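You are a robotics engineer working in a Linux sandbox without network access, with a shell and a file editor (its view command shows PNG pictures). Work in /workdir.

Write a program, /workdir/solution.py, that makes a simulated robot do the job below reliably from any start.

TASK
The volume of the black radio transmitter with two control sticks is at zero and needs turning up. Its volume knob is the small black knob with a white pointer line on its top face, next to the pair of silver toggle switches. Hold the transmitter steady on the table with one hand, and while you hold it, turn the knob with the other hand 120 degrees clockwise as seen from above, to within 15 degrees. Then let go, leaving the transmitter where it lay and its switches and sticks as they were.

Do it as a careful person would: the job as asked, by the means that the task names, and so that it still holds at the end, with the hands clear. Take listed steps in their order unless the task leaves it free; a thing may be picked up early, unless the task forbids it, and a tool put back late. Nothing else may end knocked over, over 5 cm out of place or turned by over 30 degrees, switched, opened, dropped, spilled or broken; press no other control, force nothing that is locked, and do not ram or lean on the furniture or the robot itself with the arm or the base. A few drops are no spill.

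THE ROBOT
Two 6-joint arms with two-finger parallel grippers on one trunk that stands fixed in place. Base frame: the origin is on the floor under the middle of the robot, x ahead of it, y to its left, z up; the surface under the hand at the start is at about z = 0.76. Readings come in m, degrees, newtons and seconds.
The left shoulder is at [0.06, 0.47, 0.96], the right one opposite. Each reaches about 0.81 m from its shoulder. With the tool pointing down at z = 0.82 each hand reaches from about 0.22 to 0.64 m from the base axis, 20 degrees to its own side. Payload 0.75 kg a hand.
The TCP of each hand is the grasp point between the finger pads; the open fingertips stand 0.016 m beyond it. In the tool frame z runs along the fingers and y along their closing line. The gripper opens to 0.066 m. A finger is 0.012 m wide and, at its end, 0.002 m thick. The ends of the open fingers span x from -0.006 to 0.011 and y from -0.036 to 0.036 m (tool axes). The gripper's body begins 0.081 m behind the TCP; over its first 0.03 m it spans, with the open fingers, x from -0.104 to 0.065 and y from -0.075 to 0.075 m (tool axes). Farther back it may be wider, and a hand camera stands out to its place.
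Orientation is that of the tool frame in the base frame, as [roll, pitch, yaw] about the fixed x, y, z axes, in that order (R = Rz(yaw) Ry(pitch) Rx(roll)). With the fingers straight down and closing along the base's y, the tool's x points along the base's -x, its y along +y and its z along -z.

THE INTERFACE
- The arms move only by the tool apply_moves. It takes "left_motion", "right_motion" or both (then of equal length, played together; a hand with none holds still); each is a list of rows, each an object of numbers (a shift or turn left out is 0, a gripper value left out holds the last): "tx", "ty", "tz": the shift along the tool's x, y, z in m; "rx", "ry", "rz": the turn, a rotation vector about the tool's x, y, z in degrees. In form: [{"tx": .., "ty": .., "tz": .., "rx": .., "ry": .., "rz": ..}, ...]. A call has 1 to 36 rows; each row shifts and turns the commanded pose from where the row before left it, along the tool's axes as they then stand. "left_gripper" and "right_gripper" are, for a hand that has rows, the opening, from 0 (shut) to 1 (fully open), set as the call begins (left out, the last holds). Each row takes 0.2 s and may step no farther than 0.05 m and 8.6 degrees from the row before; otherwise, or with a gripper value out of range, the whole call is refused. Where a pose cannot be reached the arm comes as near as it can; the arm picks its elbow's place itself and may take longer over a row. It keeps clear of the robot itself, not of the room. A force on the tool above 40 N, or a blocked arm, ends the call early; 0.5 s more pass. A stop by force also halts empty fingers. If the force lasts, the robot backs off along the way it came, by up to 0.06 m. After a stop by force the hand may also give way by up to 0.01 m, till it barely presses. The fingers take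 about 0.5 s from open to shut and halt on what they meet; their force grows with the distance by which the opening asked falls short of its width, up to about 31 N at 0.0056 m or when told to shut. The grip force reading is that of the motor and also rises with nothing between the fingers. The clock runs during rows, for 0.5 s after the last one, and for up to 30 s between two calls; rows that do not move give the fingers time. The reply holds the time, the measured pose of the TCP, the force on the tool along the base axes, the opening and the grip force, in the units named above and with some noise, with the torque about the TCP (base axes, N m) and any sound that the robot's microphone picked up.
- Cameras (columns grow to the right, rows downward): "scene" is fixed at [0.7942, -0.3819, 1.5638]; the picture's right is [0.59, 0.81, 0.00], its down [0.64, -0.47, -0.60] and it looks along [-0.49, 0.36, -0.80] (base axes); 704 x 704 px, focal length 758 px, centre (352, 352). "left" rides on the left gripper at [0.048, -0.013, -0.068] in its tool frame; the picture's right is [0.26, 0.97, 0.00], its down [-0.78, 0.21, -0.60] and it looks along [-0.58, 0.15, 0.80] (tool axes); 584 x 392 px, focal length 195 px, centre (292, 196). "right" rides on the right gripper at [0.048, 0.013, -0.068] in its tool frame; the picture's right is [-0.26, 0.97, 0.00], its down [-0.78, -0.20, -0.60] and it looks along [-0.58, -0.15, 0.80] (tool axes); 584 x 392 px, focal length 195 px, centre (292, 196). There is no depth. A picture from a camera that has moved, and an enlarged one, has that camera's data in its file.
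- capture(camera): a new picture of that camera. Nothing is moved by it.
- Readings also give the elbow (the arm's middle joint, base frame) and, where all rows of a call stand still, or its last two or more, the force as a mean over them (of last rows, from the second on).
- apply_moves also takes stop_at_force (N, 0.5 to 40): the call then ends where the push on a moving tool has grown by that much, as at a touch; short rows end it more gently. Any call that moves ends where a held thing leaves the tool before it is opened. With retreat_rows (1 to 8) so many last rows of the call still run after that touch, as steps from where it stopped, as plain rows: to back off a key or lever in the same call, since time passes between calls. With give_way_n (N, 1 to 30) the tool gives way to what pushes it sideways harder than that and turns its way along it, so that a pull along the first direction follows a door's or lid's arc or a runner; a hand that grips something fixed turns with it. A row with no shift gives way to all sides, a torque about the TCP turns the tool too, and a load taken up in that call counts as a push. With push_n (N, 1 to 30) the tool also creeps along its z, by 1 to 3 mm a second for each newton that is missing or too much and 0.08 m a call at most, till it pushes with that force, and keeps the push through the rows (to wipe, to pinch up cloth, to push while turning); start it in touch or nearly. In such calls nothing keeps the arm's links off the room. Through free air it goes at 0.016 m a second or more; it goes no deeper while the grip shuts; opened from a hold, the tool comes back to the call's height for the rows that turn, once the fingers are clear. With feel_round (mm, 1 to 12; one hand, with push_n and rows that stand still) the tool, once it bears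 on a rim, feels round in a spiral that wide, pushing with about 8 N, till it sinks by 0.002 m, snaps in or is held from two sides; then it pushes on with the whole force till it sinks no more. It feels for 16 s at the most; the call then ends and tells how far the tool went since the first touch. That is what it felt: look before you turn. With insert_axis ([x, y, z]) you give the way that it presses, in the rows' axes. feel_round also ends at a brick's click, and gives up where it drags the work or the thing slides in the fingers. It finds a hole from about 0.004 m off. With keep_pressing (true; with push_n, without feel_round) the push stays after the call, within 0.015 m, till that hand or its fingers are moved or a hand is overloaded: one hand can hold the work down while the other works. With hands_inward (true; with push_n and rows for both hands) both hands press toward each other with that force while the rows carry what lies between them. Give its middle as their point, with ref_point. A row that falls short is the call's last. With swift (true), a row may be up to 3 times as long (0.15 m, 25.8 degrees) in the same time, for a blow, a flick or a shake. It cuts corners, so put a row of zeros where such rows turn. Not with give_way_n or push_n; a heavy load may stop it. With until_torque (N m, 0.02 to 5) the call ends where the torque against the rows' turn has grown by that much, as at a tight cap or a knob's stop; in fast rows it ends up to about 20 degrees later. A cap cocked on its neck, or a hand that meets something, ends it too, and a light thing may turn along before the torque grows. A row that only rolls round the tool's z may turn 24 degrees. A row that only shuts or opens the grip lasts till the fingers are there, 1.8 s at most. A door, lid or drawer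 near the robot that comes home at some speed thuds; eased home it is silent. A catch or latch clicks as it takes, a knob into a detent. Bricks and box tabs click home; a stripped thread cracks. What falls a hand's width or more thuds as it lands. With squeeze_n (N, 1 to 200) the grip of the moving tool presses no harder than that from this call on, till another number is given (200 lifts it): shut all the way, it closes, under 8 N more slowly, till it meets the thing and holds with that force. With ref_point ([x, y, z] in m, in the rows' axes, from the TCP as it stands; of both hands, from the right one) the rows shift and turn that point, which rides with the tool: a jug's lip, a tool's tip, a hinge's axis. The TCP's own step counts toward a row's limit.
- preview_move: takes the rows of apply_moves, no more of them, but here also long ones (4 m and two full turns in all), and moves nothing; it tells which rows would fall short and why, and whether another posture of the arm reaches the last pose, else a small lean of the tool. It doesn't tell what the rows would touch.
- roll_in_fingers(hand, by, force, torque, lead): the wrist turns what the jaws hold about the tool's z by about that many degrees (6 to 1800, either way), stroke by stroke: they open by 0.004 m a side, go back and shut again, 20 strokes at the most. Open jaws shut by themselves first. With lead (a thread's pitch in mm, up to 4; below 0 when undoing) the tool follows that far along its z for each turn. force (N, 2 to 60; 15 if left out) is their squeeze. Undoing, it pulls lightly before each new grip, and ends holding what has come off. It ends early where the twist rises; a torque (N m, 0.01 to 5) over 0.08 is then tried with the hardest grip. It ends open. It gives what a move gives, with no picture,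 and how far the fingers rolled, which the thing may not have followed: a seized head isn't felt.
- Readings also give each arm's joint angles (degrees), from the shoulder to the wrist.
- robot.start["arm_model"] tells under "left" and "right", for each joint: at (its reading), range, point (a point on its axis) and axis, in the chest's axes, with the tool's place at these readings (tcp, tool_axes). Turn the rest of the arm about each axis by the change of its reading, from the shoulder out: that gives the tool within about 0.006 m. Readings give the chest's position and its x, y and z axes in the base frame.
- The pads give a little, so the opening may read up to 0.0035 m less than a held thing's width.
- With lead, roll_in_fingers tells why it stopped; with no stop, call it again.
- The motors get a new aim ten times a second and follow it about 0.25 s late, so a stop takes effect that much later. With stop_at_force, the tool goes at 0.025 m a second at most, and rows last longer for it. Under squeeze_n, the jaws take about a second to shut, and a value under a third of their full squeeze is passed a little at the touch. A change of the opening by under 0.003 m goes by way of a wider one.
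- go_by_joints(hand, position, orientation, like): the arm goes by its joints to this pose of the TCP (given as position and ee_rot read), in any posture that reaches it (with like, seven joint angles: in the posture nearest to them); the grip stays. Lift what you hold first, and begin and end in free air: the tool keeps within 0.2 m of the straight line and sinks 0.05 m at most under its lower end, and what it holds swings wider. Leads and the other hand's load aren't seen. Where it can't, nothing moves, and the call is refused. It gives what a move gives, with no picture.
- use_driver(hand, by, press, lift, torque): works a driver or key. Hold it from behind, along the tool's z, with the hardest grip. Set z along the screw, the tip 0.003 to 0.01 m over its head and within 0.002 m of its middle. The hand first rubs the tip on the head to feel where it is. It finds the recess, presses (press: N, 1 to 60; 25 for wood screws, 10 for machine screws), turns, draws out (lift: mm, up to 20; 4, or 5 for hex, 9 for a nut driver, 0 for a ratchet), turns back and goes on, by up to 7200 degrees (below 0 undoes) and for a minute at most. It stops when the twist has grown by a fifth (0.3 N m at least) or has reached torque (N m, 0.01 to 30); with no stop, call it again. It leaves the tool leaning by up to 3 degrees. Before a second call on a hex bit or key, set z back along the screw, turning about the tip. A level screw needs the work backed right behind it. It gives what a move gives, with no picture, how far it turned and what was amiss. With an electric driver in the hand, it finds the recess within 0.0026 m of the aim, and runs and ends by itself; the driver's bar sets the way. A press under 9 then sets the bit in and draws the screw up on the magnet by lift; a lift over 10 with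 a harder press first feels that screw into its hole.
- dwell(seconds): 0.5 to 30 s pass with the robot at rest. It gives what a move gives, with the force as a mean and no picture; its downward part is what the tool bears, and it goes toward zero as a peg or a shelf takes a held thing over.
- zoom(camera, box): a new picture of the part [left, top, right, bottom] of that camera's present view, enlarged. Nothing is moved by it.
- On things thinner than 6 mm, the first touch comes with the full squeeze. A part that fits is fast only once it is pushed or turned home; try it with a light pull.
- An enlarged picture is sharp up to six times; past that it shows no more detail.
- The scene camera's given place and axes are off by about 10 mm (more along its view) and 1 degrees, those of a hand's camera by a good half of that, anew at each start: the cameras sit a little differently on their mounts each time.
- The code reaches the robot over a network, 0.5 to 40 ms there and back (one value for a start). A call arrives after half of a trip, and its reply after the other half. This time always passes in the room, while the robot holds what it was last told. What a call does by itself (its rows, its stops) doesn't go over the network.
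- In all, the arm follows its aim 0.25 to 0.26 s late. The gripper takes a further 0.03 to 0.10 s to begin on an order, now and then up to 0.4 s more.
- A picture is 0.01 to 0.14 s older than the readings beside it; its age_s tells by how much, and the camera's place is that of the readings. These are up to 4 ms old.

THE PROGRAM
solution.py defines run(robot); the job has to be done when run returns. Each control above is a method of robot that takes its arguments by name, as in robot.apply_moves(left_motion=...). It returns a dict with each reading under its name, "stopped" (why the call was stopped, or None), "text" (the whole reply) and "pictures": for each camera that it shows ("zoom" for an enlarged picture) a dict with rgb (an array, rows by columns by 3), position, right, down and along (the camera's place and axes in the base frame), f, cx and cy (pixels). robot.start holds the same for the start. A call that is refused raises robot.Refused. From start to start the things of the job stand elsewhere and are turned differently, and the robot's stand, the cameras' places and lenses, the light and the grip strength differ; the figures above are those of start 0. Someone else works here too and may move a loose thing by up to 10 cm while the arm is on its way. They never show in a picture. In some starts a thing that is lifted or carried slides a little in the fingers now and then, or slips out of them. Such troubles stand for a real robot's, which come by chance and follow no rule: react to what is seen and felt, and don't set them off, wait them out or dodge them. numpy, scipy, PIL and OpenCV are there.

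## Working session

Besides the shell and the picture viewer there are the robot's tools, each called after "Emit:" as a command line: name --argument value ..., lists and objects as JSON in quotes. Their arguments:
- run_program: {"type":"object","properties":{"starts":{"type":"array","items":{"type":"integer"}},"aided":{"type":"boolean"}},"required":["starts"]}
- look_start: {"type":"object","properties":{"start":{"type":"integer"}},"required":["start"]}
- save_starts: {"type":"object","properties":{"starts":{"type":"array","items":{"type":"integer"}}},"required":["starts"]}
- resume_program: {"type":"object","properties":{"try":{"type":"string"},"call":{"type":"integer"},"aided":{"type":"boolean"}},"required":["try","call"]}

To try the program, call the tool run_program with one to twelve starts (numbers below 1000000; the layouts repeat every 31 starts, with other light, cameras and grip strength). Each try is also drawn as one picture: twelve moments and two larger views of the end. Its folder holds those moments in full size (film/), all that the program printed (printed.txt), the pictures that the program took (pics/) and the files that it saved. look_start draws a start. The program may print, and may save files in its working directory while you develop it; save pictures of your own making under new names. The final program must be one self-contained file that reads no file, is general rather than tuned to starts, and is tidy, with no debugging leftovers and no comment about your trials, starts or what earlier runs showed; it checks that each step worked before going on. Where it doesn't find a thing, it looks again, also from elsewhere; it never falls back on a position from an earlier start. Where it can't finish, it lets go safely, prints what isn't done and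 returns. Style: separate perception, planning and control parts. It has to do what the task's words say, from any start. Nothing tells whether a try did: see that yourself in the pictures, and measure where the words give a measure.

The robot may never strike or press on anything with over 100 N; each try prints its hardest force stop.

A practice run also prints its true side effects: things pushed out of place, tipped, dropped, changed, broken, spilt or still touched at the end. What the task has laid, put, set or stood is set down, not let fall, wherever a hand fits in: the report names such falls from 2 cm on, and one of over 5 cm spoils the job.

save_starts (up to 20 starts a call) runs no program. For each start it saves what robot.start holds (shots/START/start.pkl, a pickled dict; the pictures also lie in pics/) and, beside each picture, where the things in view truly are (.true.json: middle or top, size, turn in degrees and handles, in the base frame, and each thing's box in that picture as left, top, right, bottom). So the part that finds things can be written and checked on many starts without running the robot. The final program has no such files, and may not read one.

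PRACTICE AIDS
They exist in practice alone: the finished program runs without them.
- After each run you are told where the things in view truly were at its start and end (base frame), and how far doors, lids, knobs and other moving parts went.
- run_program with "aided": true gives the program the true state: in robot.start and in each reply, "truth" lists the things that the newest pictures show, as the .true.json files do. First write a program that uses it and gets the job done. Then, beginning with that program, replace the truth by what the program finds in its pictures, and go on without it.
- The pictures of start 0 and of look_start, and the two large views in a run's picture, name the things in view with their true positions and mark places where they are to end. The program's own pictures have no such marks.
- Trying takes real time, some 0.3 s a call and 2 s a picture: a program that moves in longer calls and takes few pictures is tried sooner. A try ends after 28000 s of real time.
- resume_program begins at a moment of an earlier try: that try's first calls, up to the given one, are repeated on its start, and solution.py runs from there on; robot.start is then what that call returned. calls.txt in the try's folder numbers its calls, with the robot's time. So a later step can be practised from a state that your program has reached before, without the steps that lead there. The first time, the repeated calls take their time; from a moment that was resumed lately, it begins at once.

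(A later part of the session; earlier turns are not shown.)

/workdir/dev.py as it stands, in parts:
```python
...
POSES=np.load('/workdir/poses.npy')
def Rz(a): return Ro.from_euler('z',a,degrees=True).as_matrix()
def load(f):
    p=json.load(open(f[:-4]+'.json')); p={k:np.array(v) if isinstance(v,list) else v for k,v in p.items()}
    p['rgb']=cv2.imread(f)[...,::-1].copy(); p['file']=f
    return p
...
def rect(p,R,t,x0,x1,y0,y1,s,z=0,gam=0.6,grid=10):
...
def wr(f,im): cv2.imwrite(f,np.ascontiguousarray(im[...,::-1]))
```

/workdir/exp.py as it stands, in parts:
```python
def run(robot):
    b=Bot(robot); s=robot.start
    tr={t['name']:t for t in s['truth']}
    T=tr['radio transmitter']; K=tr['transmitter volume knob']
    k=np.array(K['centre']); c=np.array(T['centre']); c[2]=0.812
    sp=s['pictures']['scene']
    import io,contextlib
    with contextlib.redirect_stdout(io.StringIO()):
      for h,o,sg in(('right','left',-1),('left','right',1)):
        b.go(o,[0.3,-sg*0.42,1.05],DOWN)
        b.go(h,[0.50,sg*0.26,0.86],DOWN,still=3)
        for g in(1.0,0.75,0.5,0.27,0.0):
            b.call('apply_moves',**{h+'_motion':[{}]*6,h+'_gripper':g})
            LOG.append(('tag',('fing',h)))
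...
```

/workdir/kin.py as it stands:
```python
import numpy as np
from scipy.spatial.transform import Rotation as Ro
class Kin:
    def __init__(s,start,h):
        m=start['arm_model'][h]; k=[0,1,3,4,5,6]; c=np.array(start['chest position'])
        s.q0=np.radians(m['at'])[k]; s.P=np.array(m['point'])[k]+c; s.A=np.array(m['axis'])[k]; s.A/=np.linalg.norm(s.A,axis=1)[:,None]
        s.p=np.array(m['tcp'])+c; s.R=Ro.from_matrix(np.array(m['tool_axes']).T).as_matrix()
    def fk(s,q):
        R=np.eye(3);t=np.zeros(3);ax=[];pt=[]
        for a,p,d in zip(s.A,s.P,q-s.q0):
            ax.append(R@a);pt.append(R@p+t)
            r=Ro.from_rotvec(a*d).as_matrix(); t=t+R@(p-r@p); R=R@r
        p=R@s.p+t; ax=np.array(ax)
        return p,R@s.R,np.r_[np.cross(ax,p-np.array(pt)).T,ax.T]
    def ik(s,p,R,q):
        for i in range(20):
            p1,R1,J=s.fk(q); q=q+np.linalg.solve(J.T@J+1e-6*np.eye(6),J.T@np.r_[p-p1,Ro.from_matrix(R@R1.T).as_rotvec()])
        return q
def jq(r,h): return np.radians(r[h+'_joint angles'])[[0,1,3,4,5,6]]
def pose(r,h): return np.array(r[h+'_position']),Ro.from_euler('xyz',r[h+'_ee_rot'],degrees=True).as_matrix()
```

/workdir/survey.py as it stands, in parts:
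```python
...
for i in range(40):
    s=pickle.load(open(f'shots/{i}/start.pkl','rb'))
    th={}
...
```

View /workdir/pics/m.png

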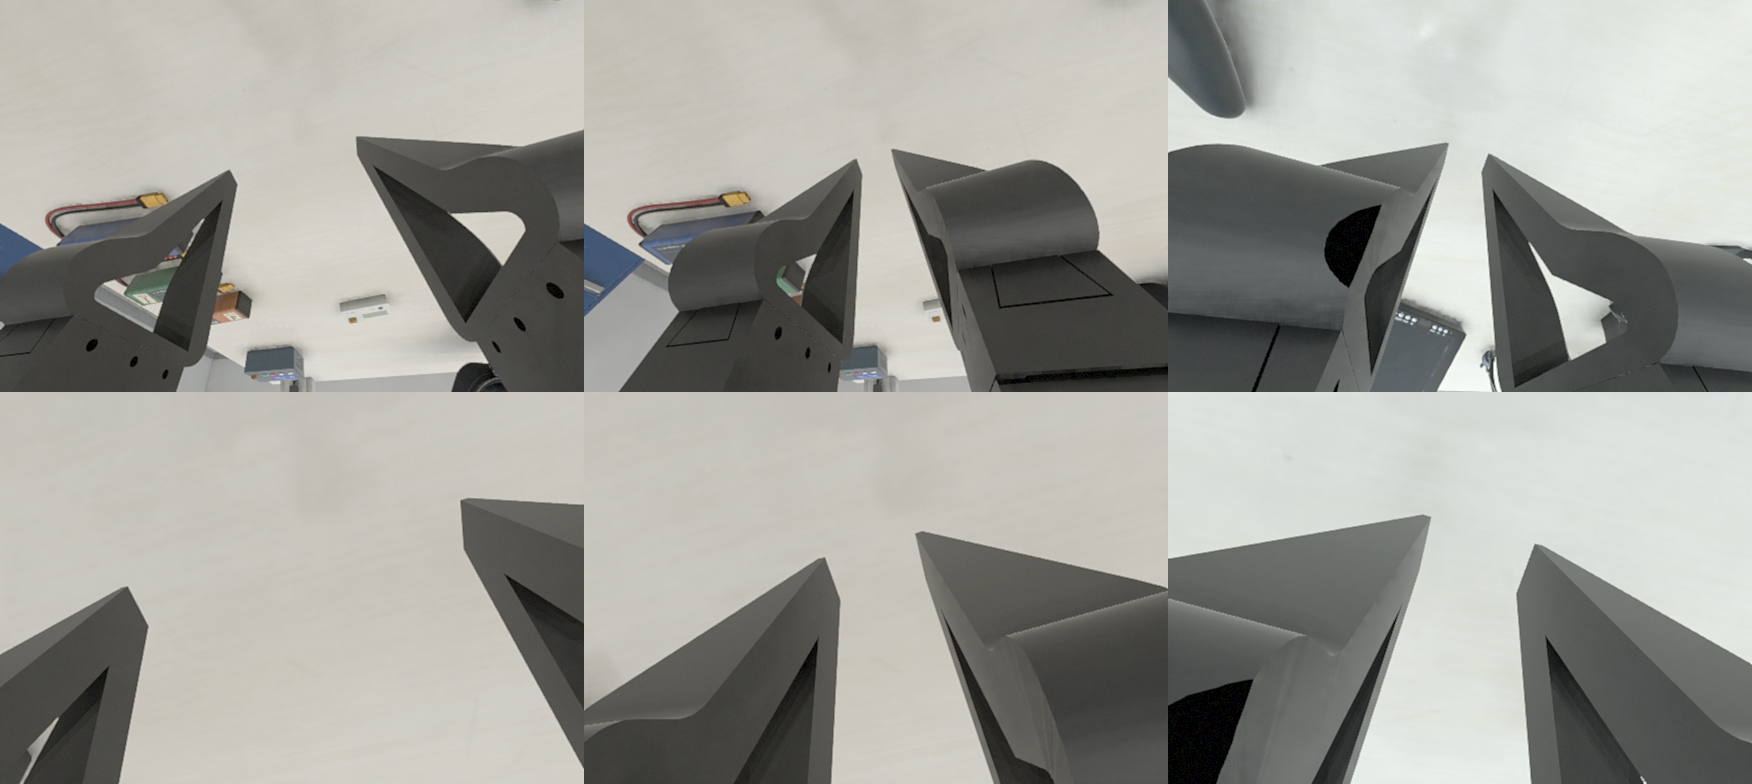

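```bash
mkdir -p /workdir/src; cd /workdir; cat > src/a_head.py <<'E'
"""Turn the volume knob of a radio transmitter 120 degrees clockwise.

One hand grips a handle of the transmitter and bears it down on the table.  The
other is steered onto the knob by its own camera and turns it in short strokes
that keep the fingers away from the toggle switches; the knob's white line is
read after every stroke.

Lengths are in millimetres and angles in degrees; a pose is a 4 x 4 matrix.
"""
from collections import namedtuple
from itertools import product

import cv2
import numpy as np
from scipy import ndimage
from scipy.spatial.transform import Rotation


class Trouble(Exception):
    """A step did not work out."""


# --------------------------------------------------------------------------
# Geometry
# --------------------------------------------------------------------------

X, Y, Z = np.eye(3)
inv = np.linalg.inv


def unit(vectors):
    return vectors / np.maximum(np.linalg.norm(vectors, axis=-1, keepdims=True), 1e-12)


def wrap(angle):
    return (angle + 180.0) % 360.0 - 180.0


def frame(rotation=np.eye(3), origin=(0, 0, 0)):
    pose = np.eye(4)
    pose[:3, :3], pose[:3, 3] = rotation, origin
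    return pose


def shift(offset):
    return frame(origin=offset)


def turn(rotvec, about=(0, 0, 0)):
    rotation = Rotation.from_rotvec(rotvec, degrees=True).as_matrix()
    return frame(rotation, about - rotation @ about)


def rotvec_of(pose):
    return Rotation.from_matrix(pose[:3, :3]).as_rotvec(degrees=True)


def apply(pose, points):
    return np.asarray(points, float) @ pose[:3, :3].T + pose[:3, 3]


def heading(vector):
    return np.degrees(np.arctan2(vector[1], vector[0]))


def angle_between(a, b):
    return np.degrees(np.arccos(np.clip(unit(a) @ unit(b), -1, 1)))


def grid(*axes):
    return np.array(list(product(*axes)), float)


E
cat > src/b_model.py <<'E'
# --------------------------------------------------------------------------
# Shapes of the transmitter and of the fingers
#
# The transmitter's frame lies in the middle of its face, with x to the user's
# right, y from the handles to the switches, and z up.
# --------------------------------------------------------------------------

FACE_HEIGHT = 51.5                      # above the table
KNOB_TOP = np.array([-44.0, 76.6, 8.6])
KNOB_RADIUS = 4.75
NUTS = [(-58.4, 81.05), (-64.9, 64.9), (58.4, 67.0)]
GIMBALS = [(-58.2, 25.3), (60.2, 25.35)]
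BUTTONS = [(-22.27 + 13.8 * i, -23.42) for i in range(4)]
SCREEN = (-25.16, 21.9, -11.44, 59.66)
BEZEL = (-27.7, 24.44, -13.98, 62.2)
PLATE = [(-91.5, 46.86), (-72.3, 52.5), (-64.9, 89.9), (-74.0, 86.0), (-85.5, 67.0)]
FACE = [(-86, 20), (-74, 0), (-32, 0), (-32, -36), (28, -36), (28, 0), (76, 0), (88, 20),
        (88, 40), (76, 86), (36, 88), (33, 76), (-33, 76), (-34, 88), (-65, 89), (-88, 48)]

FULL_GAP = 66.0
TIP_Z = 16.0                            # the fingertips, in the tool frame
TIP_FRONT, TIP_BACK, TIP_THICKNESS = 6.0, -3.0, 2.0
FRONT_SLOPE, BACK_SLOPE, OUTER_SLOPE = 0.3, 0.3, 0.42

# Points on edges; seen along its tangent in a picture, an edge is bright on the left.
Edges = namedtuple("Edges", "points tangents")


def joined(parts):
    return Edges(*(np.vstack(column) for column in zip(*parts)))


def path_edges(corners, spacing, margin=0.8):
    parts = []
    for a, b in zip(corners[:-1], corners[1:]):
        length, tangent = np.linalg.norm(b - a), unit(b - a)
        inset = min(margin, length / 2)
        steps = np.linspace(inset, length - inset, max(1, round(length / spacing)))
        parts.append((a + np.outer(steps, tangent), np.tile(tangent, (len(steps), 1))))
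    return joined(parts)


def loop_edges(corners, z, spacing, bright_inside=True):
    corners = np.c_[corners, np.full(len(corners), z)][::1 if bright_inside else -1]
    return path_edges(np.vstack([corners, corners[:1]]), spacing)


def rectangle(left, right, bottom, top):
    return np.array([(left, bottom), (right, bottom), (right, top), (left, top)], float)


def ring(centre, radius, count, phase=0.0):
    angles = np.radians(phase + np.arange(count) * 360.0 / count)
    return np.asarray(centre) + radius * np.c_[np.cos(angles), np.sin(angles)]


def face_edges():
    """The lines on the transmitter's face that do not move with any control."""
    parts = [loop_edges(rectangle(*SCREEN), 4.97, 3),
             loop_edges(rectangle(*BEZEL), 4.36, 3, bright_inside=False),
             path_edges(np.c_[PLATE[:3], np.full(3, 0.44)], 1.5)]
    parts += [loop_edges(rectangle(-5.5, 5.5, -4.4, 4.4) + at, 6.14, 3) for at in BUTTONS]
    parts += [loop_edges(ring(at, 4.14, 6, 30), 2.59, 1.5) for at in NUTS]
    for at in GIMBALS:
        parts.append(loop_edges(ring(at, 21.56, 48), 0.06, 3))
        parts.append(loop_edges(ring(at, 23.92, 48), 0.0, 3, bright_inside=False))
    return joined(parts)


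def finger_corners(side, gap, back):
    """A finger's cross-section `back` behind its tip: front outer, front inner, rear inner, rear outer."""
    front, rear = TIP_FRONT + FRONT_SLOPE * back, TIP_BACK - BACK_SLOPE * back
    inner, outer = side * gap / 2, side * (gap / 2 + TIP_THICKNESS + OUTER_SLOPE * back)
    return np.c_[[front, front, rear, rear], [outer, inner, inner, outer], np.full(4, TIP_Z - back)]


def finger_edges(gap):
    """The outline of both fingertips as the hand's camera sees it."""
    parts = []
    for side in (-1, 1):
        tip, root = finger_corners(side, gap, 0), finger_corners(side, gap, 25)
        parts.append(path_edges(np.array([root[0], *tip[:3], root[2]])[::-side], 1.2))
    return joined(parts)


FACE_EDGES = face_edges()


E
cat > src/c_percept.py <<'E'
# --------------------------------------------------------------------------
# Perception
# --------------------------------------------------------------------------

class View:
    """A picture with its pinhole camera; `pose` is the camera's stated place."""

    def __init__(self, picture):
        self.rgb = np.asarray(picture["rgb"])
        self.shade = np.log(self.rgb.astype(np.float32).mean(axis=2) + 12)
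        self.size = np.array(self.shade.shape[::-1])
        self.focal = picture["f"]
        self.centre = np.array([picture["cx"], picture["cy"]]) - 0.5
        axes = np.column_stack([picture[name] for name in ("right", "down", "along")])
        self.pose = frame(Rotation.from_matrix(axes).as_matrix(), 1000 * np.asarray(picture["position"]))
        self.usable = np.ones(self.shade.shape, np.uint8)

    def pixels(self, pose, points):
        """Where points fall whose frame has this pose before the camera."""
        seen = apply(pose, points)
        return self.focal * seen[..., :2] / np.maximum(seen[..., 2:], 1.0) + self.centre

    def sample(self, image, pixels, border=cv2.BORDER_REPLICATE):
        pixels = np.clip(pixels, -1e4, 1e4).astype(np.float32)
        flat = pixels.reshape(len(pixels), -1, 2)
        values = cv2.remap(image, flat, None, cv2.INTER_LINEAR, borderMode=border)
        return values.reshape(pixels.shape[:-1] + image.shape[2:])

    def shows(self, pixels):
        return self.sample(self.usable, pixels, cv2.BORDER_CONSTANT) > 0

    def edge_frames(self, pose, edges):
        """Each edge point's pixel, its direction, its bright side and the pixels in a millimetre."""
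        pixels = self.pixels(pose, edges.points)
        along = unit(self.pixels(pose, edges.points + 0.1 * edges.tangents) - pixels)
        scale = self.focal / np.maximum(apply(pose, edges.points)[:, 2], 1.0)
        return pixels, along, along[:, ::-1] * (1, -1), scale


Fit = namedtuple("Fit", "pose matched visible spread")


def search_shift(view, poses, edges, shifts, blur):
    """Among these poses, each moved by these shifts, the one whose edges match best."""
    sigma = max(0.7, blur * np.median(view.edge_frames(poses[0], edges)[3]))
    slope = np.dstack(np.gradient(cv2.GaussianBlur(view.shade, (0, 0), sigma))[::-1]) * sigma
    slope *= view.usable[..., None] / (np.linalg.norm(slope, axis=2, keepdims=True) + 0.04)
    best = []
    for pose in poses:
        bright = view.edge_frames(pose, edges)[2]
        pixels = view.pixels(pose, shifts[:, None] + edges.points)
        scores = (view.sample(slope.astype(np.float32), pixels, cv2.BORDER_CONSTANT) * bright).sum(axis=(1, 2))
        best.append((scores.max(), pose @ shift(shifts[scores.argmax()])))
    return max(best, key=lambda entry: entry[0])[1]


def measure_edges(view, pose, edges, reach, contrast):
    """How far each edge truly lies to its bright side, and whether it was found and is in view."""
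    pixels, along, bright, scale = view.edge_frames(pose, edges)
    step, sigma = 0.1, max(0.25, 0.7 / np.median(scale))
    offsets = np.arange(-reach - 3 * sigma, reach + 3 * sigma, step)
    across = offsets[:, None, None] * bright[:, None, None] + np.c_[[-0.3, 0, 0.3]] * along[:, None, None]
    probes = pixels[:, None, None] + scale[:, None, None, None] * across
    visible = view.shows(probes[:, [0, -1], 1]).all(axis=1)
    profile = view.sample(view.shade, probes).mean(axis=2)
    rise = ndimage.gaussian_filter1d(profile, sigma / step, axis=1, order=1) * 2.5 * sigma / step
    left, middle, right = rise[:, :-2], rise[:, 1:-1], rise[:, 2:]
    offsets = offsets[1:-1]
    peaks = (middle >= left) & (middle > right) & (middle > contrast) & (abs(offsets) < reach)
    merit = peaks * np.sqrt(abs(middle)) * np.exp(-0.5 * (offsets / reach) ** 2)
    pick = np.arange(len(merit)), merit.argmax(axis=1)
    bend = np.minimum(left[pick] - 2 * middle[pick] + right[pick], -1e-9)
    distance = offsets[pick[1]] + step * np.clip(0.5 * (left[pick] - right[pick]) / bend, -1, 1)
    return distance, visible & peaks[pick], visible


def fit_edges(view, pose, edges, pivot, slack, reaches, contrast=0.06):
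    """Refine a pose by its edges.  `slack` is how many degrees and mm it may well be off at `pivot`."""
    weight = np.diag(np.repeat(np.asarray(slack, float), 3) ** -2)
    moved = np.zeros(6)

    def placed(x):
        return pose @ shift(x[3:]) @ turn(x[:3], pivot)

    for reach in reaches:
        distance, found, visible = measure_edges(view, placed(moved), edges, reach, contrast)
        pixels, _, bright, scale = view.edge_frames(placed(moved), edges)
        slopes = np.column_stack([
            ((view.pixels(placed(moved + 0.01 * e), edges.points) - pixels) * bright).sum(axis=1) / scale / 0.01
            for e in np.eye(6)])
        noise, change = max(reach / 4, 0.3 / np.median(scale)), np.zeros(6)
        for _ in range(8):
            misfit = distance - slopes @ change
            trust = found / (noise ** 2 + misfit ** 2) / 2
            information = slopes.T @ (trust[:, None] * slopes) + weight
            change = np.linalg.solve(information, slopes.T @ (trust * distance) - weight @ moved)
        moved += change
    matched = found & (abs(misfit) < 2 * noise)
    return Fit(placed(moved), matched, visible, np.sqrt(np.trace(inv(information)[3:, 3:])))


E
cat > fingerfit.py <<'E'
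from dev import *
import kin
from scipy.optimize import least_squares
G={}
exec(''.join(open(f'src/{f}.py').read() for f in('a_head','b_model','c_percept')),G); globals().update({k:v for k,v in G.items() if not k.startswith('__')})
def tool(r,h):
    p,R=kin.pose(r,h); return frame(R,p*1000)
L=pickle.load(open('runs/008_start13/log.pkl','rb'))
nom={h:inv(View(L[0][1]['pictures'][h]).pose)@tool(L[0][1],h) for h in('left','right')}
D=[]
for i,(n,r) in enumerate(L):
    if n=='tag' and r[0]=='fing':
        h=r[1]; g=[66,49.5,33,17.82,0][len([d for d in D if d[0]==h])]
        D.append((h,g,View(L[i+2][1]['pictures']['zoom']),L[i-1][1][h+'_finger_gap']*1000))
cam={}
for h,g,v,_ in D:
    if g==66:
        s=np.arange(-12,12.1,1)
        P=search_shift(v,[nom[h]],finger_edges(66),grid(s,s,s),1.0)
        f=fit_edges(v,P,finger_edges(66),np.array([0,0,16.]),(0.7,5),(3,2,1,.6),.3); cam[h]=f.pose
        print(h,f.matched.sum(),len(f.matched),inv(f.pose)[:3,3],inv(nom[h])[:3,3])
names=['TIP_FRONT','TIP_THICKNESS','FRONT_SLOPE','BACK_SLOPE','OUTER_SLOPE']
def edges(g):
    parts=[]
    for side in(-1,1):
        tip,root=G['finger_corners'](side,g,0),G['finger_corners'](side,g,25)
        c=np.array([root[0],*tip[:3],root[2]])[::-side]
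        for a,b,n in zip(c[:-1],c[1:],[20,1,6,20][::-side]):
            u=np.linspace(.1,.9,n)[:,None] if n>1 else np.array([[.5]])
            parts.append((a+u*(b-a),np.tile(unit(b-a),(n,1))))
    return joined(parts)
off=0.;gs=1.
for reach in(3,2,1,.6,.5):
    M=[]
    for h,g,v,gr in D:
        if g<10: continue
        E=edges(g*gs+off); d,ok,vis=measure_edges(v,cam[h],E,reach,.3); px,al,br,sc=v.edge_frames(cam[h],E)
        M.append((h,g,v,px+br*(d*sc)[:,None],br,sc,ok))
    def F(x):
        for k,n in enumerate(names): G[n]=x[k]
        C={h:cam[h]@shift(x[6+6*j+3:][:3])@turn(x[6+6*j:][:3]) for j,h in enumerate(cam)}
        o=[(((v.pixels(C[h],edges(g+x[5]).points)-q)*br).sum(1)/sc)[ok] for h,g,v,q,br,sc,ok in M]
        o+=[rotvec_of(inv(C[h])@nom[h])*0.1 for h in C]
        F.C=C
        return np.concatenate(o)
    s=least_squares(F,np.r_[[G[n] for n in names],off,np.zeros(12)],loss='soft_l1',f_scale=.1); r=F(s.x); cam=F.C; off=s.x[5]
    print(s.x[:6].round(3).tolist(),len(r),np.median(abs(r)).round(3),[(inv(cam[h])[:3,3],rotvec_of(inv(cam[h])@nom[h])) for h in cam])
print([d[3] for d in D])
# roll axis
P=POSES[13]; TX=frame(Rz(P[2]),[P[0]*1000,P[1]*1000,811.5])
for h in cam:
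    S=[]
    for i,(n,r) in enumerate(L):
        if n=='tag' and r==('roll',h):
            v=View(L[i+1][1]['pictures']['zoom']); T=tool(L[i-1][1],h)
            p0=cam[h]@inv(T)@TX; s=np.arange(-24,24.1,2)
            p=search_shift(v,[p0@turn(Z*a) for a in(-6,-3,0,3,6)],FACE_EDGES,grid(s,s,[-12,-6,0,6,12]),1.5)
            f=fit_edges(v,p,FACE_EDGES,np.zeros(3),(5,10),(4,3,2,1.2,.8,.6))
            true=TX@inv(f.pose)@cam[h]
            print(h,f.matched.sum(),f.visible.sum(),round(f.spread,2),L[i-1][1][h+'_joint angles'],'true-read',true[:3,3]-T[:3,3],rotvec_of(true@inv(T)))
E
python3 fingerfit.py
```

```text
right 46 110 [ 48.7   12.73 -74.95] [ 47.67  13.18 -67.53]
left 54 110 [ 37.91 -14.2  -65.49] [ 47.85 -13.   -67.08]
[7.444, 0.838, 0.223, 0.093, 0.312, 1.882] 738 0.065 [(array([ 47.67,   9.14, -80.12]), array([-1.73,  0.88, -0.17])), (array([ 41.68,  -8.36, -68.88]), array([ 2.56, -0.34,  0.85]))]
[7.385, 1.131, 0.259, 0.109, 0.326, 1.432] 751 0.06 [(array([ 49.75,  10.04, -78.02]), array([-1.3 , -0.67,  0.02])), (array([ 42.66,  -9.73, -67.25]), array([ 1.77, -1.35,  0.61]))]
[7.398, 1.101, 0.254, 0.12, 0.32, 1.503] 750 0.062 [(array([ 49.14,  10.04, -78.45]), array([-1.31, -0.26,  0.02])), (array([ 42.1 ,  -9.78, -67.65]), array([ 1.75, -0.92,  0.6 ]))]
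[7.441, 1.072, 0.254, 0.118, 0.321, 1.571] 731 0.06 [(array([ 49.27,  10.14, -78.51]), array([-1.25, -0.29,  0.04])), (array([ 42.2 ,  -9.85, -67.69]), array([ 1.71, -0.94,  0.59]))]
[7.511, 1.037, 0.254, 0.115, 0.322, 1.654] 709 0.058 [(array([ 49.4 ,  10.16, -78.59]), array([-1.24, -0.31,  0.03])), (array([ 42.3 ,  -9.87, -67.75]), array([ 1.69, -0.95,  0.6 ]))]
[65.8, 50.1, 32.7, 17.9, 0.0, 65.9, 49.9, 33.2, 18.1, 0.2]
right 370 445 0.1 [56.2, 63.6, 0.0, 13.7, -0.1, 102.6, 158.3] true-read [-0.25  3.63 -3.7 ] [ 1.02 -0.07 -1.79]
right 361 443 0.08 [56.3, 63.9, 0.0, 16.1, -0.1, 101.4, 118.5] true-read [-1.06  3.53 -3.91] [ 0.03 -0.16 -1.66]
right 423 504 0.05 [56.3, 63.2, 0.0, 18.2, -0.1, 100.2, 78.6] true-read [-1.5   3.56 -4.07] [-0.9  -0.58 -1.75]
right 391 504 0.06 [56.3, 63.2, 0.0, 18.2, -0.1, 100.2, 38.6] true-read [-1.77  3.37 -4.19] [-1.27 -1.39 -1.71]
right 431 504 0.07 [56.3, 63.1, 0.0, 14.2, -0.1, 102.5, -1.5] true-read [-1.32  4.66 -3.78] [-1.07 -2.18 -1.73]
right 412 504 0.08 [56.3, 64.5, 0.0, 13.6, -0.2, 102.9, -41.3] true-read [-1.51  4.48 -4.14] [-0.45 -2.65 -1.7 ]
left 208 228 0.17 [40.9, 30.2, 0.0, 67.4, -1.5, 84.5, 41.7] true-read [ 1.4   0.91 -3.21] [ 3.44  0.38 -0.57]
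left 25 42 5.16 [40.1, 30.2, 0.0, 67.4, -2.2, 85.1, 80.8] true-read [-1.99 11.25  3.34] [-0.84 -0.6  -0.41]
left 60 77 3.99 [41.3, 30.2, 0.0, 67.4, -1.6, 85.1, 122.9] true-read [-25.89   8.37   1.25] [ -1.61 -10.93  -0.91]
left 126 224 0.41 [44.2, 30.2, 0.0, 67.6, 0.1, 85.0, 163.2] true-read [ 1.49 -3.93  3.56] [ 3.24 -0.67 -0.8 ]
left 233 287 0.16 [43.3, 30.2, 0.0, 67.7, -0.1, 84.6, 174.8] true-read [ 1.92  1.69 -3.32] [ 0.53 -0.28 -0.68]
left 236 286 0.17 [43.3, 30.2, 0.0, 67.7, -0.1, 84.6, 174.8] true-read [ 1.68  1.63 -3.13] [ 0.63 -0.38 -0.66]
```

```bash
cd /workdir; cat > fingerfit.py <<'E'
from dev import *
import kin
from scipy.optimize import least_squares
from scipy.sparse import lil_matrix
G={}
exec(''.join(open(f'src/{f}.py').read() for f in('a_head','b_model','c_percept')),G); globals().update({k:v for k,v in G.items() if not k.startswith('__')})
def tool(r,h):
    p,R=kin.pose(r,h); return frame(R,p*1000)
L=pickle.load(open('runs/008_start13/log.pkl','rb'))
nom={h:inv(View(L[0][1]['pictures'][h]).pose)@tool(L[0][1],h) for h in('left','right')}
print({h:(inv(nom[h])[:3,3],inv(nom[h])[:3,:3].T.round(3).tolist()) for h in nom})
D=[]
for i,(n,r) in enumerate(L):
    if n=='tag' and r[0]=='fing':
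        h=r[1]; g=[66,49.5,33,17.82,0][len([d for d in D if d[0]==h])]
        D.append((h,g,View(L[i+2][1]['pictures']['zoom'])))
for i in range(40):
    s=pickle.load(open(f'shots/{i}/start.pkl','rb'))
    for h in('left','right'):
        v=View(s['pictures'][h]); nom[h,i]=inv(v.pose)@tool(s,h); D.append(((h,i),66,v))
x0=np.array([7.4,-1.6,1.1,.8,.25,.32,.12,0.,0])
def edges(g,m):
    xf,xb,th,off,fs,os_,bs,ins,dz=m
    parts=[]
    for side in(-1,1):
        y=g/2+off
        c=np.array([[xf+25*fs,side*(y+th+25*os_),-9],[xf,side*(y+th),16],[xf,side*y,16],[xb,side*y,16+dz],[xb-25*bs,side*(y+25*ins),-9]])[::-side]
        for a,b,n in zip(c[:-1],c[1:],[20,1,6,20][::-side]):
            u=np.linspace(.1,.9,n)[:,None] if n>1 else np.array([[.5]])
            parts.append((a+u*(b-a),np.tile(unit(b-a),(n,1))))
    return joined(parts)
cam={}
for h,g,v in D:
    if g==66:
        s=np.arange(-14,14.1,1.4)
        P=search_shift(v,[nom[h]],edges(66,x0),grid(s,s,s),1.0)
        f=fit_edges(v,P,edges(66,x0),np.array([0,0,16.]),(0.5,5),(3,2,1),.3)
        if f.matched.sum()>70 or isinstance(h,str): cam[h]=f.pose
print(len(cam)); m=x0.copy(); keys=list(cam)
for reach in(2,1,.8):
    M=[]
    for h,g,v in D:
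        if g<10 or h not in cam: continue
        E=edges(g,m); d,ok,vis=measure_edges(v,cam[h],E,reach,.5); px,al,br,sc=v.edge_frames(cam[h],E)
        M.append((h,g,v,px+br*(d*sc)[:,None],br,sc,ok))
    def F(x,rows=None):
        C={h:cam[h]@shift(x[9+6*j+3:][:3])@turn(x[9+6*j:][:3]) for j,h in enumerate(keys)}
        E={g:edges(g,x[:9]).points for g in(66,49.5,33,17.82)}
        o=[(((v.pixels(C[h],E[g])-q)*br).sum(1)/sc)[ok]/(.1 if isinstance(h,str) else .3) for h,g,v,q,br,sc,ok in M]
        o+=[np.r_[rotvec_of(inv(C[h])@nom[h])/.4,(inv(C[h])[:3,3]-inv(nom[h])[:3,3])/4] for h in C]
        F.C=C; F.own=np.concatenate([[keys.index(k)]*len(a) for k,a in zip([e[0] for e in M]+keys,o)]).astype(int)
        return np.concatenate(o)
    x=np.r_[m,np.zeros(6*len(keys))]
    for it in range(6):
        r=F(x); J=np.zeros((len(r),len(x)))
        for k in range(9): e=x*0; e[k]=1e-3; J[:,k]=(F(x+e)-r)/1e-3
        for k in range(6): e=x*0; e[9+k::6]=1e-3; J[np.arange(len(r)),9+6*F.own+k]=(F(x+e)-r)/1e-3
        w=1/(1+(r/2)**2); w[-6*len(keys):]=1; H=J.T@(w[:,None]*J)+1e-4*np.eye(len(x)); x-=np.linalg.solve(H,J.T@(w*r))
    r=F(x); cam=F.C; m=x[:9]
    print(m.round(3).tolist(),np.sqrt(np.diag(inv(H)))[:9],np.median(abs(r)).round(3))
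E=np.array([np.r_[rotvec_of(inv(cam[h])@nom[h]),inv(cam[h])[:3,3]-inv(nom[h])[:3,3]] for h in keys]); print(E[:2],E.mean(0),E.std(0),abs(E).max(0))
print('per-view',[np.median(abs(((v.pixels(cam[h],edges(g,m).points)-q)*br).sum(1)/sc)[ok]).round(2) for h,g,v,q,br,sc,ok in M[:10]])
P=POSES[13]; TX=frame(Rz(P[2]),[P[0]*1000,P[1]*1000,811.5])
for h in('right',):
    for i,(n,r) in enumerate(L):
        if n=='tag' and r==('roll',h):
            v=View(L[i+1][1]['pictures']['zoom']); T=tool(L[i-1][1],h)
            p0=cam[h]@inv(T)@TX; s=np.arange(-24,24.1,2)
            p=search_shift(v,[p0@turn(Z*a) for a in(-6,-3,0,3,6)],FACE_EDGES,grid(s,s,[-12,-6,0,6,12]),1.5)
            f=fit_edges(v,p,FACE_EDGES,np.zeros(3),(5,10),(4,3,2,1.2,.8,.6))
            true=TX@inv(f.pose)@cam[h]
            print(h,f.matched.sum(),heading(T[:3,0]).round(),'true-read',true[:3,3]-T[:3,3],rotvec_of(true@inv(T)))
ims=[]
for h,g,v,q,br,sc,ok in [M[0],M[3],M[7]]:
    im=(255*(v.rgb/255.)**.6).astype(np.uint8)
    for u in v.pixels(cam[h],edges(g,m).points): cv2.circle(im,(int(u[0]*16),int(u[1]*16)),16,(255,0,0),-1,cv2.LINE_AA,4)
    ims.append(im[80:330])
wr('pics/m.png',np.hstack(ims))
E
python3 fingerfit.py
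```

```text
{'left': (array([ 47.85, -13.  , -67.08]), [[0.254, 0.967, -0.0], [-0.776, 0.204, -0.597], [-0.577, 0.152, 0.802]]), 'right': (array([ 47.67,  13.18, -67.53]), [[-0.258, 0.966, -0.0], [-0.774, -0.207, -0.598], [-0.578, -0.154, 0.802]])}
48
[8.324, -1.085, 1.642, -0.002, 0.211, 0.412, 0.281, 0.059, -0.046] [0.58 0.58 0.07 0.02 0.   0.01 0.   0.   0.1 ] 0.195
[8.289, -1.378, 1.584, 0.058, 0.203, 0.435, 0.339, 0.089, -0.073] [0.58 0.58 0.07 0.02 0.   0.01 0.   0.   0.09] 0.18
[8.28, -1.391, 1.585, 0.063, 0.203, 0.435, 0.345, 0.092, -0.095] [0.58 0.58 0.07 0.02 0.   0.01 0.   0.   0.09] 0.182
[[-0.27  0.3   0.44  0.57 -1.15 -9.2 ]
 [ 0.57  0.04  0.12 -7.03  1.19  0.92]] [-0.08 -0.01  0.1  -0.    0.5  -1.44] [0.28 0.19 0.37 5.05 3.4  5.12] [ 0.68  0.45  1.17 12.56  9.27 14.38]
per-view [np.float64(0.04), np.float64(0.12), np.float64(0.04), np.float64(0.03), np.float64(0.1), np.float64(0.11), np.float64(0.04), np.float64(0.03), np.float64(0.04), np.float64(0.05)]
right 370 78.0 true-read [-0.42  3.9  -1.5 ] [ 0.2  -0.87 -1.39]
right 361 118.0 true-read [-1.36  3.72 -1.72] [-0.08 -1.29 -1.23]
right 423 158.0 true-read [-1.83  3.55 -1.88] [-0.25 -1.51 -1.32]
right 391 -162.0 true-read [-1.99  3.18 -1.99] [-0.17 -1.68 -1.29]
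right 431 -122.0 true-read [-1.37  4.35 -1.58] [-0.04 -1.7  -1.31]
right 412 -82.0 true-read [-1.34  4.29 -1.93] [ 0.04 -1.61 -1.31]
```

View /workdir/pics/m.png

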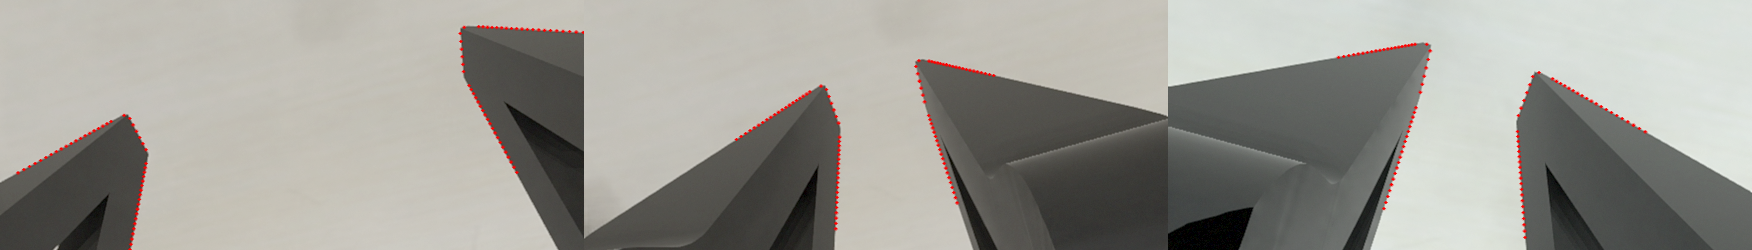

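```bash
cd /workdir; python3 - <<'E'
s=open('src/b_model.py').read()
s=s.replace('''TIP_FRONT, TIP_BACK, TIP_THICKNESS = 6.0, -3.0, 2.0
FRONT_SLOPE, BACK_SLOPE, OUTER_SLOPE = 0.3, 0.3, 0.42''','''TIP_FRONT, TIP_REAR, TIP_THICKNESS = 8.3, -1.4, 1.6
FRONT_SLOPE, REAR_SLOPE, OUTER_SLOPE, INNER_SLOPE = 0.203, 0.345, 0.435, 0.092''')
s=s.replace('''TIP_BACK - BACK_SLOPE * back
    inner, outer = side * gap / 2, side''','''TIP_REAR - REAR_SLOPE * back
    inner = side * (gap / 2 + INNER_SLOPE * back)
    outer = side''')
open('src/b_model.py','w').write(s)
E
cat > src/d_find.py <<'E'
def face_sketch(cell, half):
    """The face's shades and its outline, drawn on a square of 2 * half millimetres."""
    def fill(image, corners, value):
        cv2.fillPoly(image, [np.int32(np.round(np.asarray(corners) + half))], value)

    shades = np.zeros((2 * half + 1, 2 * half + 1), np.float32)
    outline = shades.copy()
    fill(outline, FACE, 1)
    fill(shades, rectangle(*BEZEL), -0.15)
    fill(shades, rectangle(*SCREEN), 0.3)
    fill(shades, PLATE, 1.1)
    for at in GIMBALS:
        fill(shades, ring(at, 24, 24), -0.3)
        fill(shades, ring(at, 21, 24), 0.45)
    for at in NUTS:
        fill(shades, ring(at, 3.5, 6), 0.8)
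    for at in BUTTONS:
        fill(shades, rectangle(-5.5, 5.5, -4.4, 4.4) + at, 0.8)
    return cv2.GaussianBlur(shades, (0, 0), 0.6 * cell), outline


def face_candidates(view, camera, area, height, count):
    """Poses within `area` (x and y limits) of a level plane that look most like the face."""
    cell, half, fine = 3, 114, 1.5
    columns, rows = (np.arange(low - half, high + half, fine) for low, high in area)
    plane = np.dstack([*np.meshgrid(columns, rows), np.full((len(rows), len(columns)), height)])
    pixels = view.pixels(inv(camera), plane)
    shown = view.shows(pixels).astype(np.float32)
    shade = (view.sample(view.shade, pixels) - view.shade.mean()) * shown
    shown, shade, square = (cv2.GaussianBlur(image, (0, 0), 1.0)[::2, ::2] for image in (shown, shade, shade ** 2))
    shades, outline = face_sketch(cell, half)
    scores, yaws = [], np.arange(0, 360, 6)
    for yaw in yaws:
        spin = cv2.getRotationMatrix2D((half, half), -float(yaw), 1)
        sketch, mask = (cv2.warpAffine(image, spin, image.shape)[::cell, ::cell] for image in (shades, outline))
        n, a, aa, b, bb, ab = (cv2.matchTemplate(image, kernel * mask, cv2.TM_CCORR) for image, kernel in (
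            (shown, 1), (shade, 1), (square, 1), (shown, sketch), (shown, sketch ** 2), (shade, sketch)))
        n = np.maximum(n, 1)
        variances = np.maximum(aa - a * a / n, 0.01 * n) * np.maximum(bb - b * b / n, 0.01 * n)
        scores.append((ab - a * b / n) / np.sqrt(variances) * np.sqrt(n / mask.sum()))
    scores = np.array(scores)
    best, best_yaw = scores.max(axis=0), yaws[scores.argmax(axis=0)]
    peaks = np.argwhere(best == ndimage.maximum_filter(best, 9))
    peaks = sorted(peaks, key=lambda at: -best[tuple(at)])[:count]
    return [shift((area[0][0] + cell * i, area[1][0] + cell * j, height)) @ turn(Z * best_yaw[j, i])
            for j, i in peaks if best[j, i] > 0.2]


def is_sound(fit):
    return fit.matched.sum() >= max(90, 0.5 * fit.visible.sum())


def fit_face(view, pose, leeway):
    """The face's pose before the camera, from one that is off by up to `leeway` millimetres."""
    if leeway > 3:
        steps = np.arange(-leeway, leeway + 1, 1.5)
        sight = unit(inv(pose)[:3, 3] - KNOB_TOP)
        starts = [pose @ shift(sight * nearer) @ turn(Z * yaw, KNOB_TOP)
                  for yaw in (-5, -2.5, 0, 2.5, 5) for nearer in (-leeway, -leeway / 2, 0, leeway / 2, leeway)]
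        pose = search_shift(view, starts, Edges(*(part[::2] for part in FACE_EDGES)), grid(steps, steps, [0]), 1.2)
    return fit_edges(view, pose, FACE_EDGES, KNOB_TOP, (4, 10), (4, 3, 2, 1.2, 0.8, 0.6))


def find_face(view, camera, area, height):
    """The transmitter's pose before a camera that stands at `camera`, or None."""
    for candidate in face_candidates(view, camera, area, height, count=5):
        fit = fit_face(view, inv(camera) @ candidate, leeway=9)
        if is_sound(fit):
            return fit.pose
    return None


E
cat > t_scene.py <<'E'
from dev import *
import time
exec(''.join(open(f'src/{f}.py').read() for f in('a_head','b_model','c_percept','d_find')))
out=[]
for i in range(40):
    s=pickle.load(open(f'shots/{i}/start.pkl','rb')); v=View(s['pictures']['scene'])
    P=POSES[i%31]; TX=frame(Rz(P[2]),[P[0]*1000,P[1]*1000,811.5])
    t=time.time(); C=face_candidates(v,v.pose,((200,750),(-350,400)),814,5); t1=time.time()-t
    fs=[fit_face(v,inv(v.pose)@c,9) for c in C[:3]]
    e=v.pose@fs[0].pose
    print(i,round(t1,1),round(time.time()-t,1),[(int(np.linalg.norm(c[:2,3]-TX[:2,3])),int(wrap(heading(c[:3,0])-P[2])),int(f.matched.sum()),int(f.visible.sum())) for c,f in zip(C,fs)],(e[:3,3]-TX[:3,3]).round(),rotvec_of(e@inv(TX)).round(1))
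    out.append(fs[0].pose)
pickle.dump(out,open('scenefits.pkl','wb'))
E
python3 t_scene.py
```

```text
0 1.3 2.4 [(10, -3, 445, 504), (127, 26, 37, 504), (124, -177, 40, 504)] [10. -5.  4.] [-0.4 -0.1 -0.6]
1 1.3 2.4 [(26, 2, 334, 504), (520, 38, 20, 394), (162, -15, 34, 504)] [-19.  -9.   9.] [-0.4  1.1  0.4]
2 1.3 2.3 [(19, -1, 411, 504), (370, -19, 41, 378), (176, 46, 41, 504)] [-4.  6. 16.] [ 0.5  2.1 -0.3]
3 1.3 2.3 [(12, 3, 456, 504), (394, 153, 47, 277), (367, 165, 30, 473)] [13.  0. 11.] [-0.  -0.1  0.8]
4 1.3 2.3 [(32, 0, 392, 504), (246, 101, 33, 504), (107, 23, 34, 504)] [-18.  -2.  17.] [-0.5  0.9 -0.6]
5 1.2 2.2 [(18, -4, 376, 504), (216, 169, 30, 504), (104, 25, 32, 504)] [-12.  -4.   6.] [-1.3  0.3 -0.6]
6 1.2 2.0 [(3, -1, 377, 504), (260, 76, 19, 504), (452, 22, 17, 497)] [2. 2. 8.] [ 0.4  0.4 -1.2]
7 1.2 2.1 [(6, -2, 460, 504), (289, 3, 12, 465), (102, 3, 29, 216)] [ 3.  2. -4.] [-0.8 -0.2 -0.5]
8 1.3 2.2 [(17, 1, 463, 504), (422, 31, 57, 477), (415, 31, 20, 423)] [15. -1. -0.] [ 0.2 -1.1  0. ]
9 1.1 2.1 [(16, -3, 389, 504), (504, -45, 20, 262), (278, -9, 16, 448)] [12. -4.  5.] [ 0.2 -0.8 -0.4]
10 1.2 2.2 [(136, 15, 28, 320), (14, -2, 382, 504), (317, 45, 32, 502)] [113.  42.   4.] [ 5.1 -3.1 18.6]
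11 1.2 2.2 [(8, 1, 403, 504), (127, 25, 42, 504), (135, -178, 61, 504)] [-3.  4.  6.] [0.3 0.5 0. ]
12 1.3 2.4 [(18, 2, 396, 504), (117, 26, 27, 335), (72, 62, 37, 477)] [ 3. -7. 20.] [0.  0.5 1. ]
13 1.3 2.3 [(5, 2, 463, 504), (263, -15, 32, 239), (126, -153, 51, 466)] [-8.  7.  7.] [-0.  -0.3  0.1]
14 1.3 2.3 [(28, -1, 410, 504), (140, 16, 34, 341), (416, -49, 10, 324)] [14. 11. -6.] [ 0.5 -1.2 -0.3]
15 1.3 2.2 [(539, -150, 24, 504), (517, -168, 32, 477), (458, -174, 12, 480)] [ 109. -534.   -6.] [   6.8   -1.9 -147.7]
16 1.3 2.3 [(14, -4, 381, 504), (99, 25, 28, 504), (311, 121, 29, 504)] [  1.  11. -10.] [ 0.4 -0.9 -0.1]
17 1.3 2.3 [(17, 0, 373, 504), (126, 29, 24, 504), (556, 125, 13, 153)] [24. -5.  9.] [-0.  -0.3 -0.1]
18 1.3 2.3 [(22, -3, 400, 504), (485, -33, 11, 281), (440, -33, 8, 269)] [ -3.  -5. -28.] [ 0.1 -0.5 -0.8]
19 1.3 2.3 [(23, -3, 428, 504), (120, 26, 34, 504), (312, 98, 22, 447)] [ 16.  -8. -14.] [-1.1 -1.4 -0.7]
20 1.3 2.4 [(20, 0, 381, 504), (143, -179, 56, 504), (221, 78, 21, 504)] [-17. -13.  -1.] [-0.5  0.7  0.4]
21 1.3 2.3 [(12, 1, 460, 504), (168, 115, 58, 504), (227, 133, 30, 504)] [-6.  7.  8.] [1.2 0.6 0.1]
22 1.3 2.3 [(18, 0, 437, 504), (96, 24, 43, 504), (297, 36, 29, 504)] [-24.  -2.  -6.] [-0.4  1.1  0.5]
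23 1.2 2.3 [(17, 1, 398, 504), (119, 7, 25, 504), (256, -64, 69, 504)] [17. -2.  9.] [-0.3 -0.9  0.1]
24 1.3 2.4 [(433, 71, 89, 403), (24, 0, 412, 504), (402, 71, 10, 411)] [-327. -283.   -2.] [-2.4 -6.6 69.9]
25 1.3 2.3 [(11, -1, 448, 504), (73, 28, 50, 504), (165, 94, 21, 425)] [-12.  -2.  -8.] [ 0.2  0.2 -0.4]
26 1.3 2.4 [(15, -2, 294, 504), (131, 27, 23, 504), (204, 99, 26, 504)] [ -8. -16. -12.] [-0.3 -0.6  0.7]
27 1.3 2.4 [(9, -1, 383, 504), (423, -1, 26, 400), (378, 4, 6, 394)] [ 8. -6.  6.] [ 0.4 -0.3 -0.3]
28 1.3 2.3 [(13, 2, 390, 504), (102, 32, 40, 504), (332, 80, 19, 220)] [ 8. -2. -4.] [ 0.3 -0.2  0.9]
29 1.3 2.2 [(20, -2, 446, 504), (96, 27, 44, 504), (166, 99, 23, 504)] [ -5. -23.  -3.] [-0.3 -0.5 -0.8]
30 1.3 2.3 [(18, 2, 383, 504), (114, 32, 43, 504), (296, 104, 24, 504)] [-16. -12.   1.] [0.6 0.6 1. ]
31 1.3 2.3 [(130, 26, 46, 504), (16, -3, 417, 504), (131, 92, 38, 504)] [ 93. -70.  -1.] [-1.5  0.3 27.5]
32 1.3 2.3 [(494, -177, 6, 179), (301, -51, 14, 435), (255, -51, 10, 448)] [ -72. -472.   -5.] [  -2.7   -0.2 -174.6]
33 1.3 2.3 [(25, -1, 402, 504), (375, -13, 9, 257), (413, -13, 15, 305)] [ 11. -18.  -4.] [ 0.  -0.6  0.7]
34 1.3 2.3 [(11, -2, 389, 504), (175, 117, 45, 504), (339, 63, 11, 262)] [10. 12.  5.] [-0.2 -0.3 -1. ]
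35 1.3 2.3 [(20, 11, 139, 504), (408, 35, 45, 430), (98, -90, 41, 504)] [-19.  -1.  -4.] [-0.7 -0.2 16.1]
36 1.3 2.4 [(7, 1, 344, 504), (98, 25, 44, 504), (181, 103, 34, 504)] [-15. -16. -17.] [-0.4 -0.4  0.6]
37 1.3 2.3 [(10, -1, 394, 504), (124, 28, 48, 504), (260, 94, 40, 450)] [ 0. -1. 10.] [0.4 0.2 0.5]
38 1.3 2.3 [(15, -2, 373, 504), (363, -56, 15, 435), (123, 21, 41, 504)] [14. -4.  6.] [ 0.4  0.  -0.5]
39 1.3 2.3 [(27, -4, 371, 504), (104, 25, 48, 504), (317, 109, 20, 475)] [-0. -8. 17.] [-0.3  0.2  0.1]
```

```bash
cd /workdir; cat > carve.py <<'E'
from dev import *
exec(''.join(open(f'src/{f}.py').read() for f in('a_head','b_model','c_percept','d_find')))
V=[];ims=[]
for i in range(40):
    s=pickle.load(open(f'shots/{i}/start.pkl','rb')); v=View(s['pictures']['scene'])
    P=POSES[i%31]; TX=frame(Rz(P[2]),[P[0]*1000,P[1]*1000,811.5])
    f=fit_face(v,inv(v.pose)@TX,30)
    if is_sound(f): V.append((v,f.pose))
    else: print('bad',i)
    if i in(15,32,35,24):
        im=rect(s['pictures']['scene'],f.pose[:3,:3],f.pose[:3,3],-120,120,-100,110,1.6,z=2.5,grid=0)
        cv2.polylines(im,[np.int32((np.array(FACE)*[1,-1]+[120,110])*1.6)],True,(255,0,0)); ims.append(im)
xs=np.arange(-120,121,1.5);ys=np.arange(-100,105,1.5);zs=np.arange(-58,8,1.5)
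G=grid(xs,ys,zs); cnt=np.zeros(len(G))
for v,p in V:
    px=v.pixels(p,G).reshape(len(xs),-1,2); tab=np.percentile(v.shade,85)
    cnt+=((v.sample(v.shade,px)>tab-0.55)&v.shows(px)).ravel()
occ=(cnt<=1).reshape(len(xs),len(ys),len(zs))
top=np.where(occ.any(2),zs[::-1][occ[...,::-1].argmax(2)],-70)
for y in range(-90,1,10):
    j=abs(ys-y).argmin(); o=[]
    for side in(-1,1):
        m=occ[:,j]&((xs*side)>42)[:,None]
        if m.any():
            w=m.sum(0); k=np.flatnonzero(w>=w.max()-1); k=k[len(k)//2]
            o.append(f'x {xs[m[:,k]].min()}..{xs[m[:,k]].max()} at z {zs[k]}, z {zs[m.any(0)].min()}..{zs[m.any(0)].max()}')
    print(y,o)
a=cv2.applyColorMap(np.uint8((top.T[::-1]+70)*3.2),cv2.COLORMAP_JET)[...,::-1]; a=cv2.resize(a,None,fx=3,fy=3,interpolation=0)
sec=np.vstack([np.uint8(occ[:,abs(ys-y).argmin()].T[::-1]*200+30) for y in(-30,-50,-70)]); sec=cv2.resize(np.dstack([sec]*3),None,fx=3,fy=3,interpolation=0)
side=np.uint8(occ[xs>60].any(0).T[::-1]*200+30); side=cv2.resize(np.dstack([side]*3),None,fx=3,fy=3,interpolation=0)
top=np.hstack(ims); out=np.zeros((top.shape[0]+a.shape[0],top.shape[1],3),np.uint8); out[:top.shape[0]]=top
x=0
for k in(a,sec,side): out[top.shape[0]:top.shape[0]+k.shape[0],x:x+k.shape[1]]=k; x+=k.shape[1]+10
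wr('pics/m.png',out)
E
python3 carve.py
```

```text
bad 32
-90 []
-80 ['x -100.5..-82.5 at z -38.5, z -52.0..-29.5', 'x 82.5..100.5 at z -38.5, z -52.0..-28.0']
-70 ['x -102.0..-78.0 at z -38.5, z -58.0..-22.0', 'x 78.0..102.0 at z -38.5, z -58.0..-20.5']
-60 ['x -102.0..-73.5 at z -32.5, z -58.0..-14.5', 'x 73.5..102.0 at z -34.0, z -58.0..-13.0']
-50 ['x -100.5..-70.5 at z -34.0, z -58.0..-10.0', 'x 70.5..100.5 at z -32.5, z -58.0..-5.5']
-40 ['x -99.0..-66.0 at z -32.5, z -58.0..-4.0', 'x 64.5..100.5 at z -29.5, z -58.0..-1.0']
-30 ['x -97.5..-58.5 at z -26.5, z -58.0..0.5', 'x 57.0..96.0 at z -32.5, z -58.0..2.0']
-20 ['x -94.5..-55.5 at z -20.5, z -58.0..5.0', 'x 43.5..93.0 at z -38.5, z -58.0..6.5']
-10 ['x -91.5..-43.5 at z -29.5, z -58.0..6.5', 'x 43.5..93.0 at z -17.5, z -58.0..6.5']
0 ['x -87.0..-43.5 at z -14.5, z -58.0..6.5', 'x 43.5..90.0 at z -16.0, z -58.0..6.5']
```

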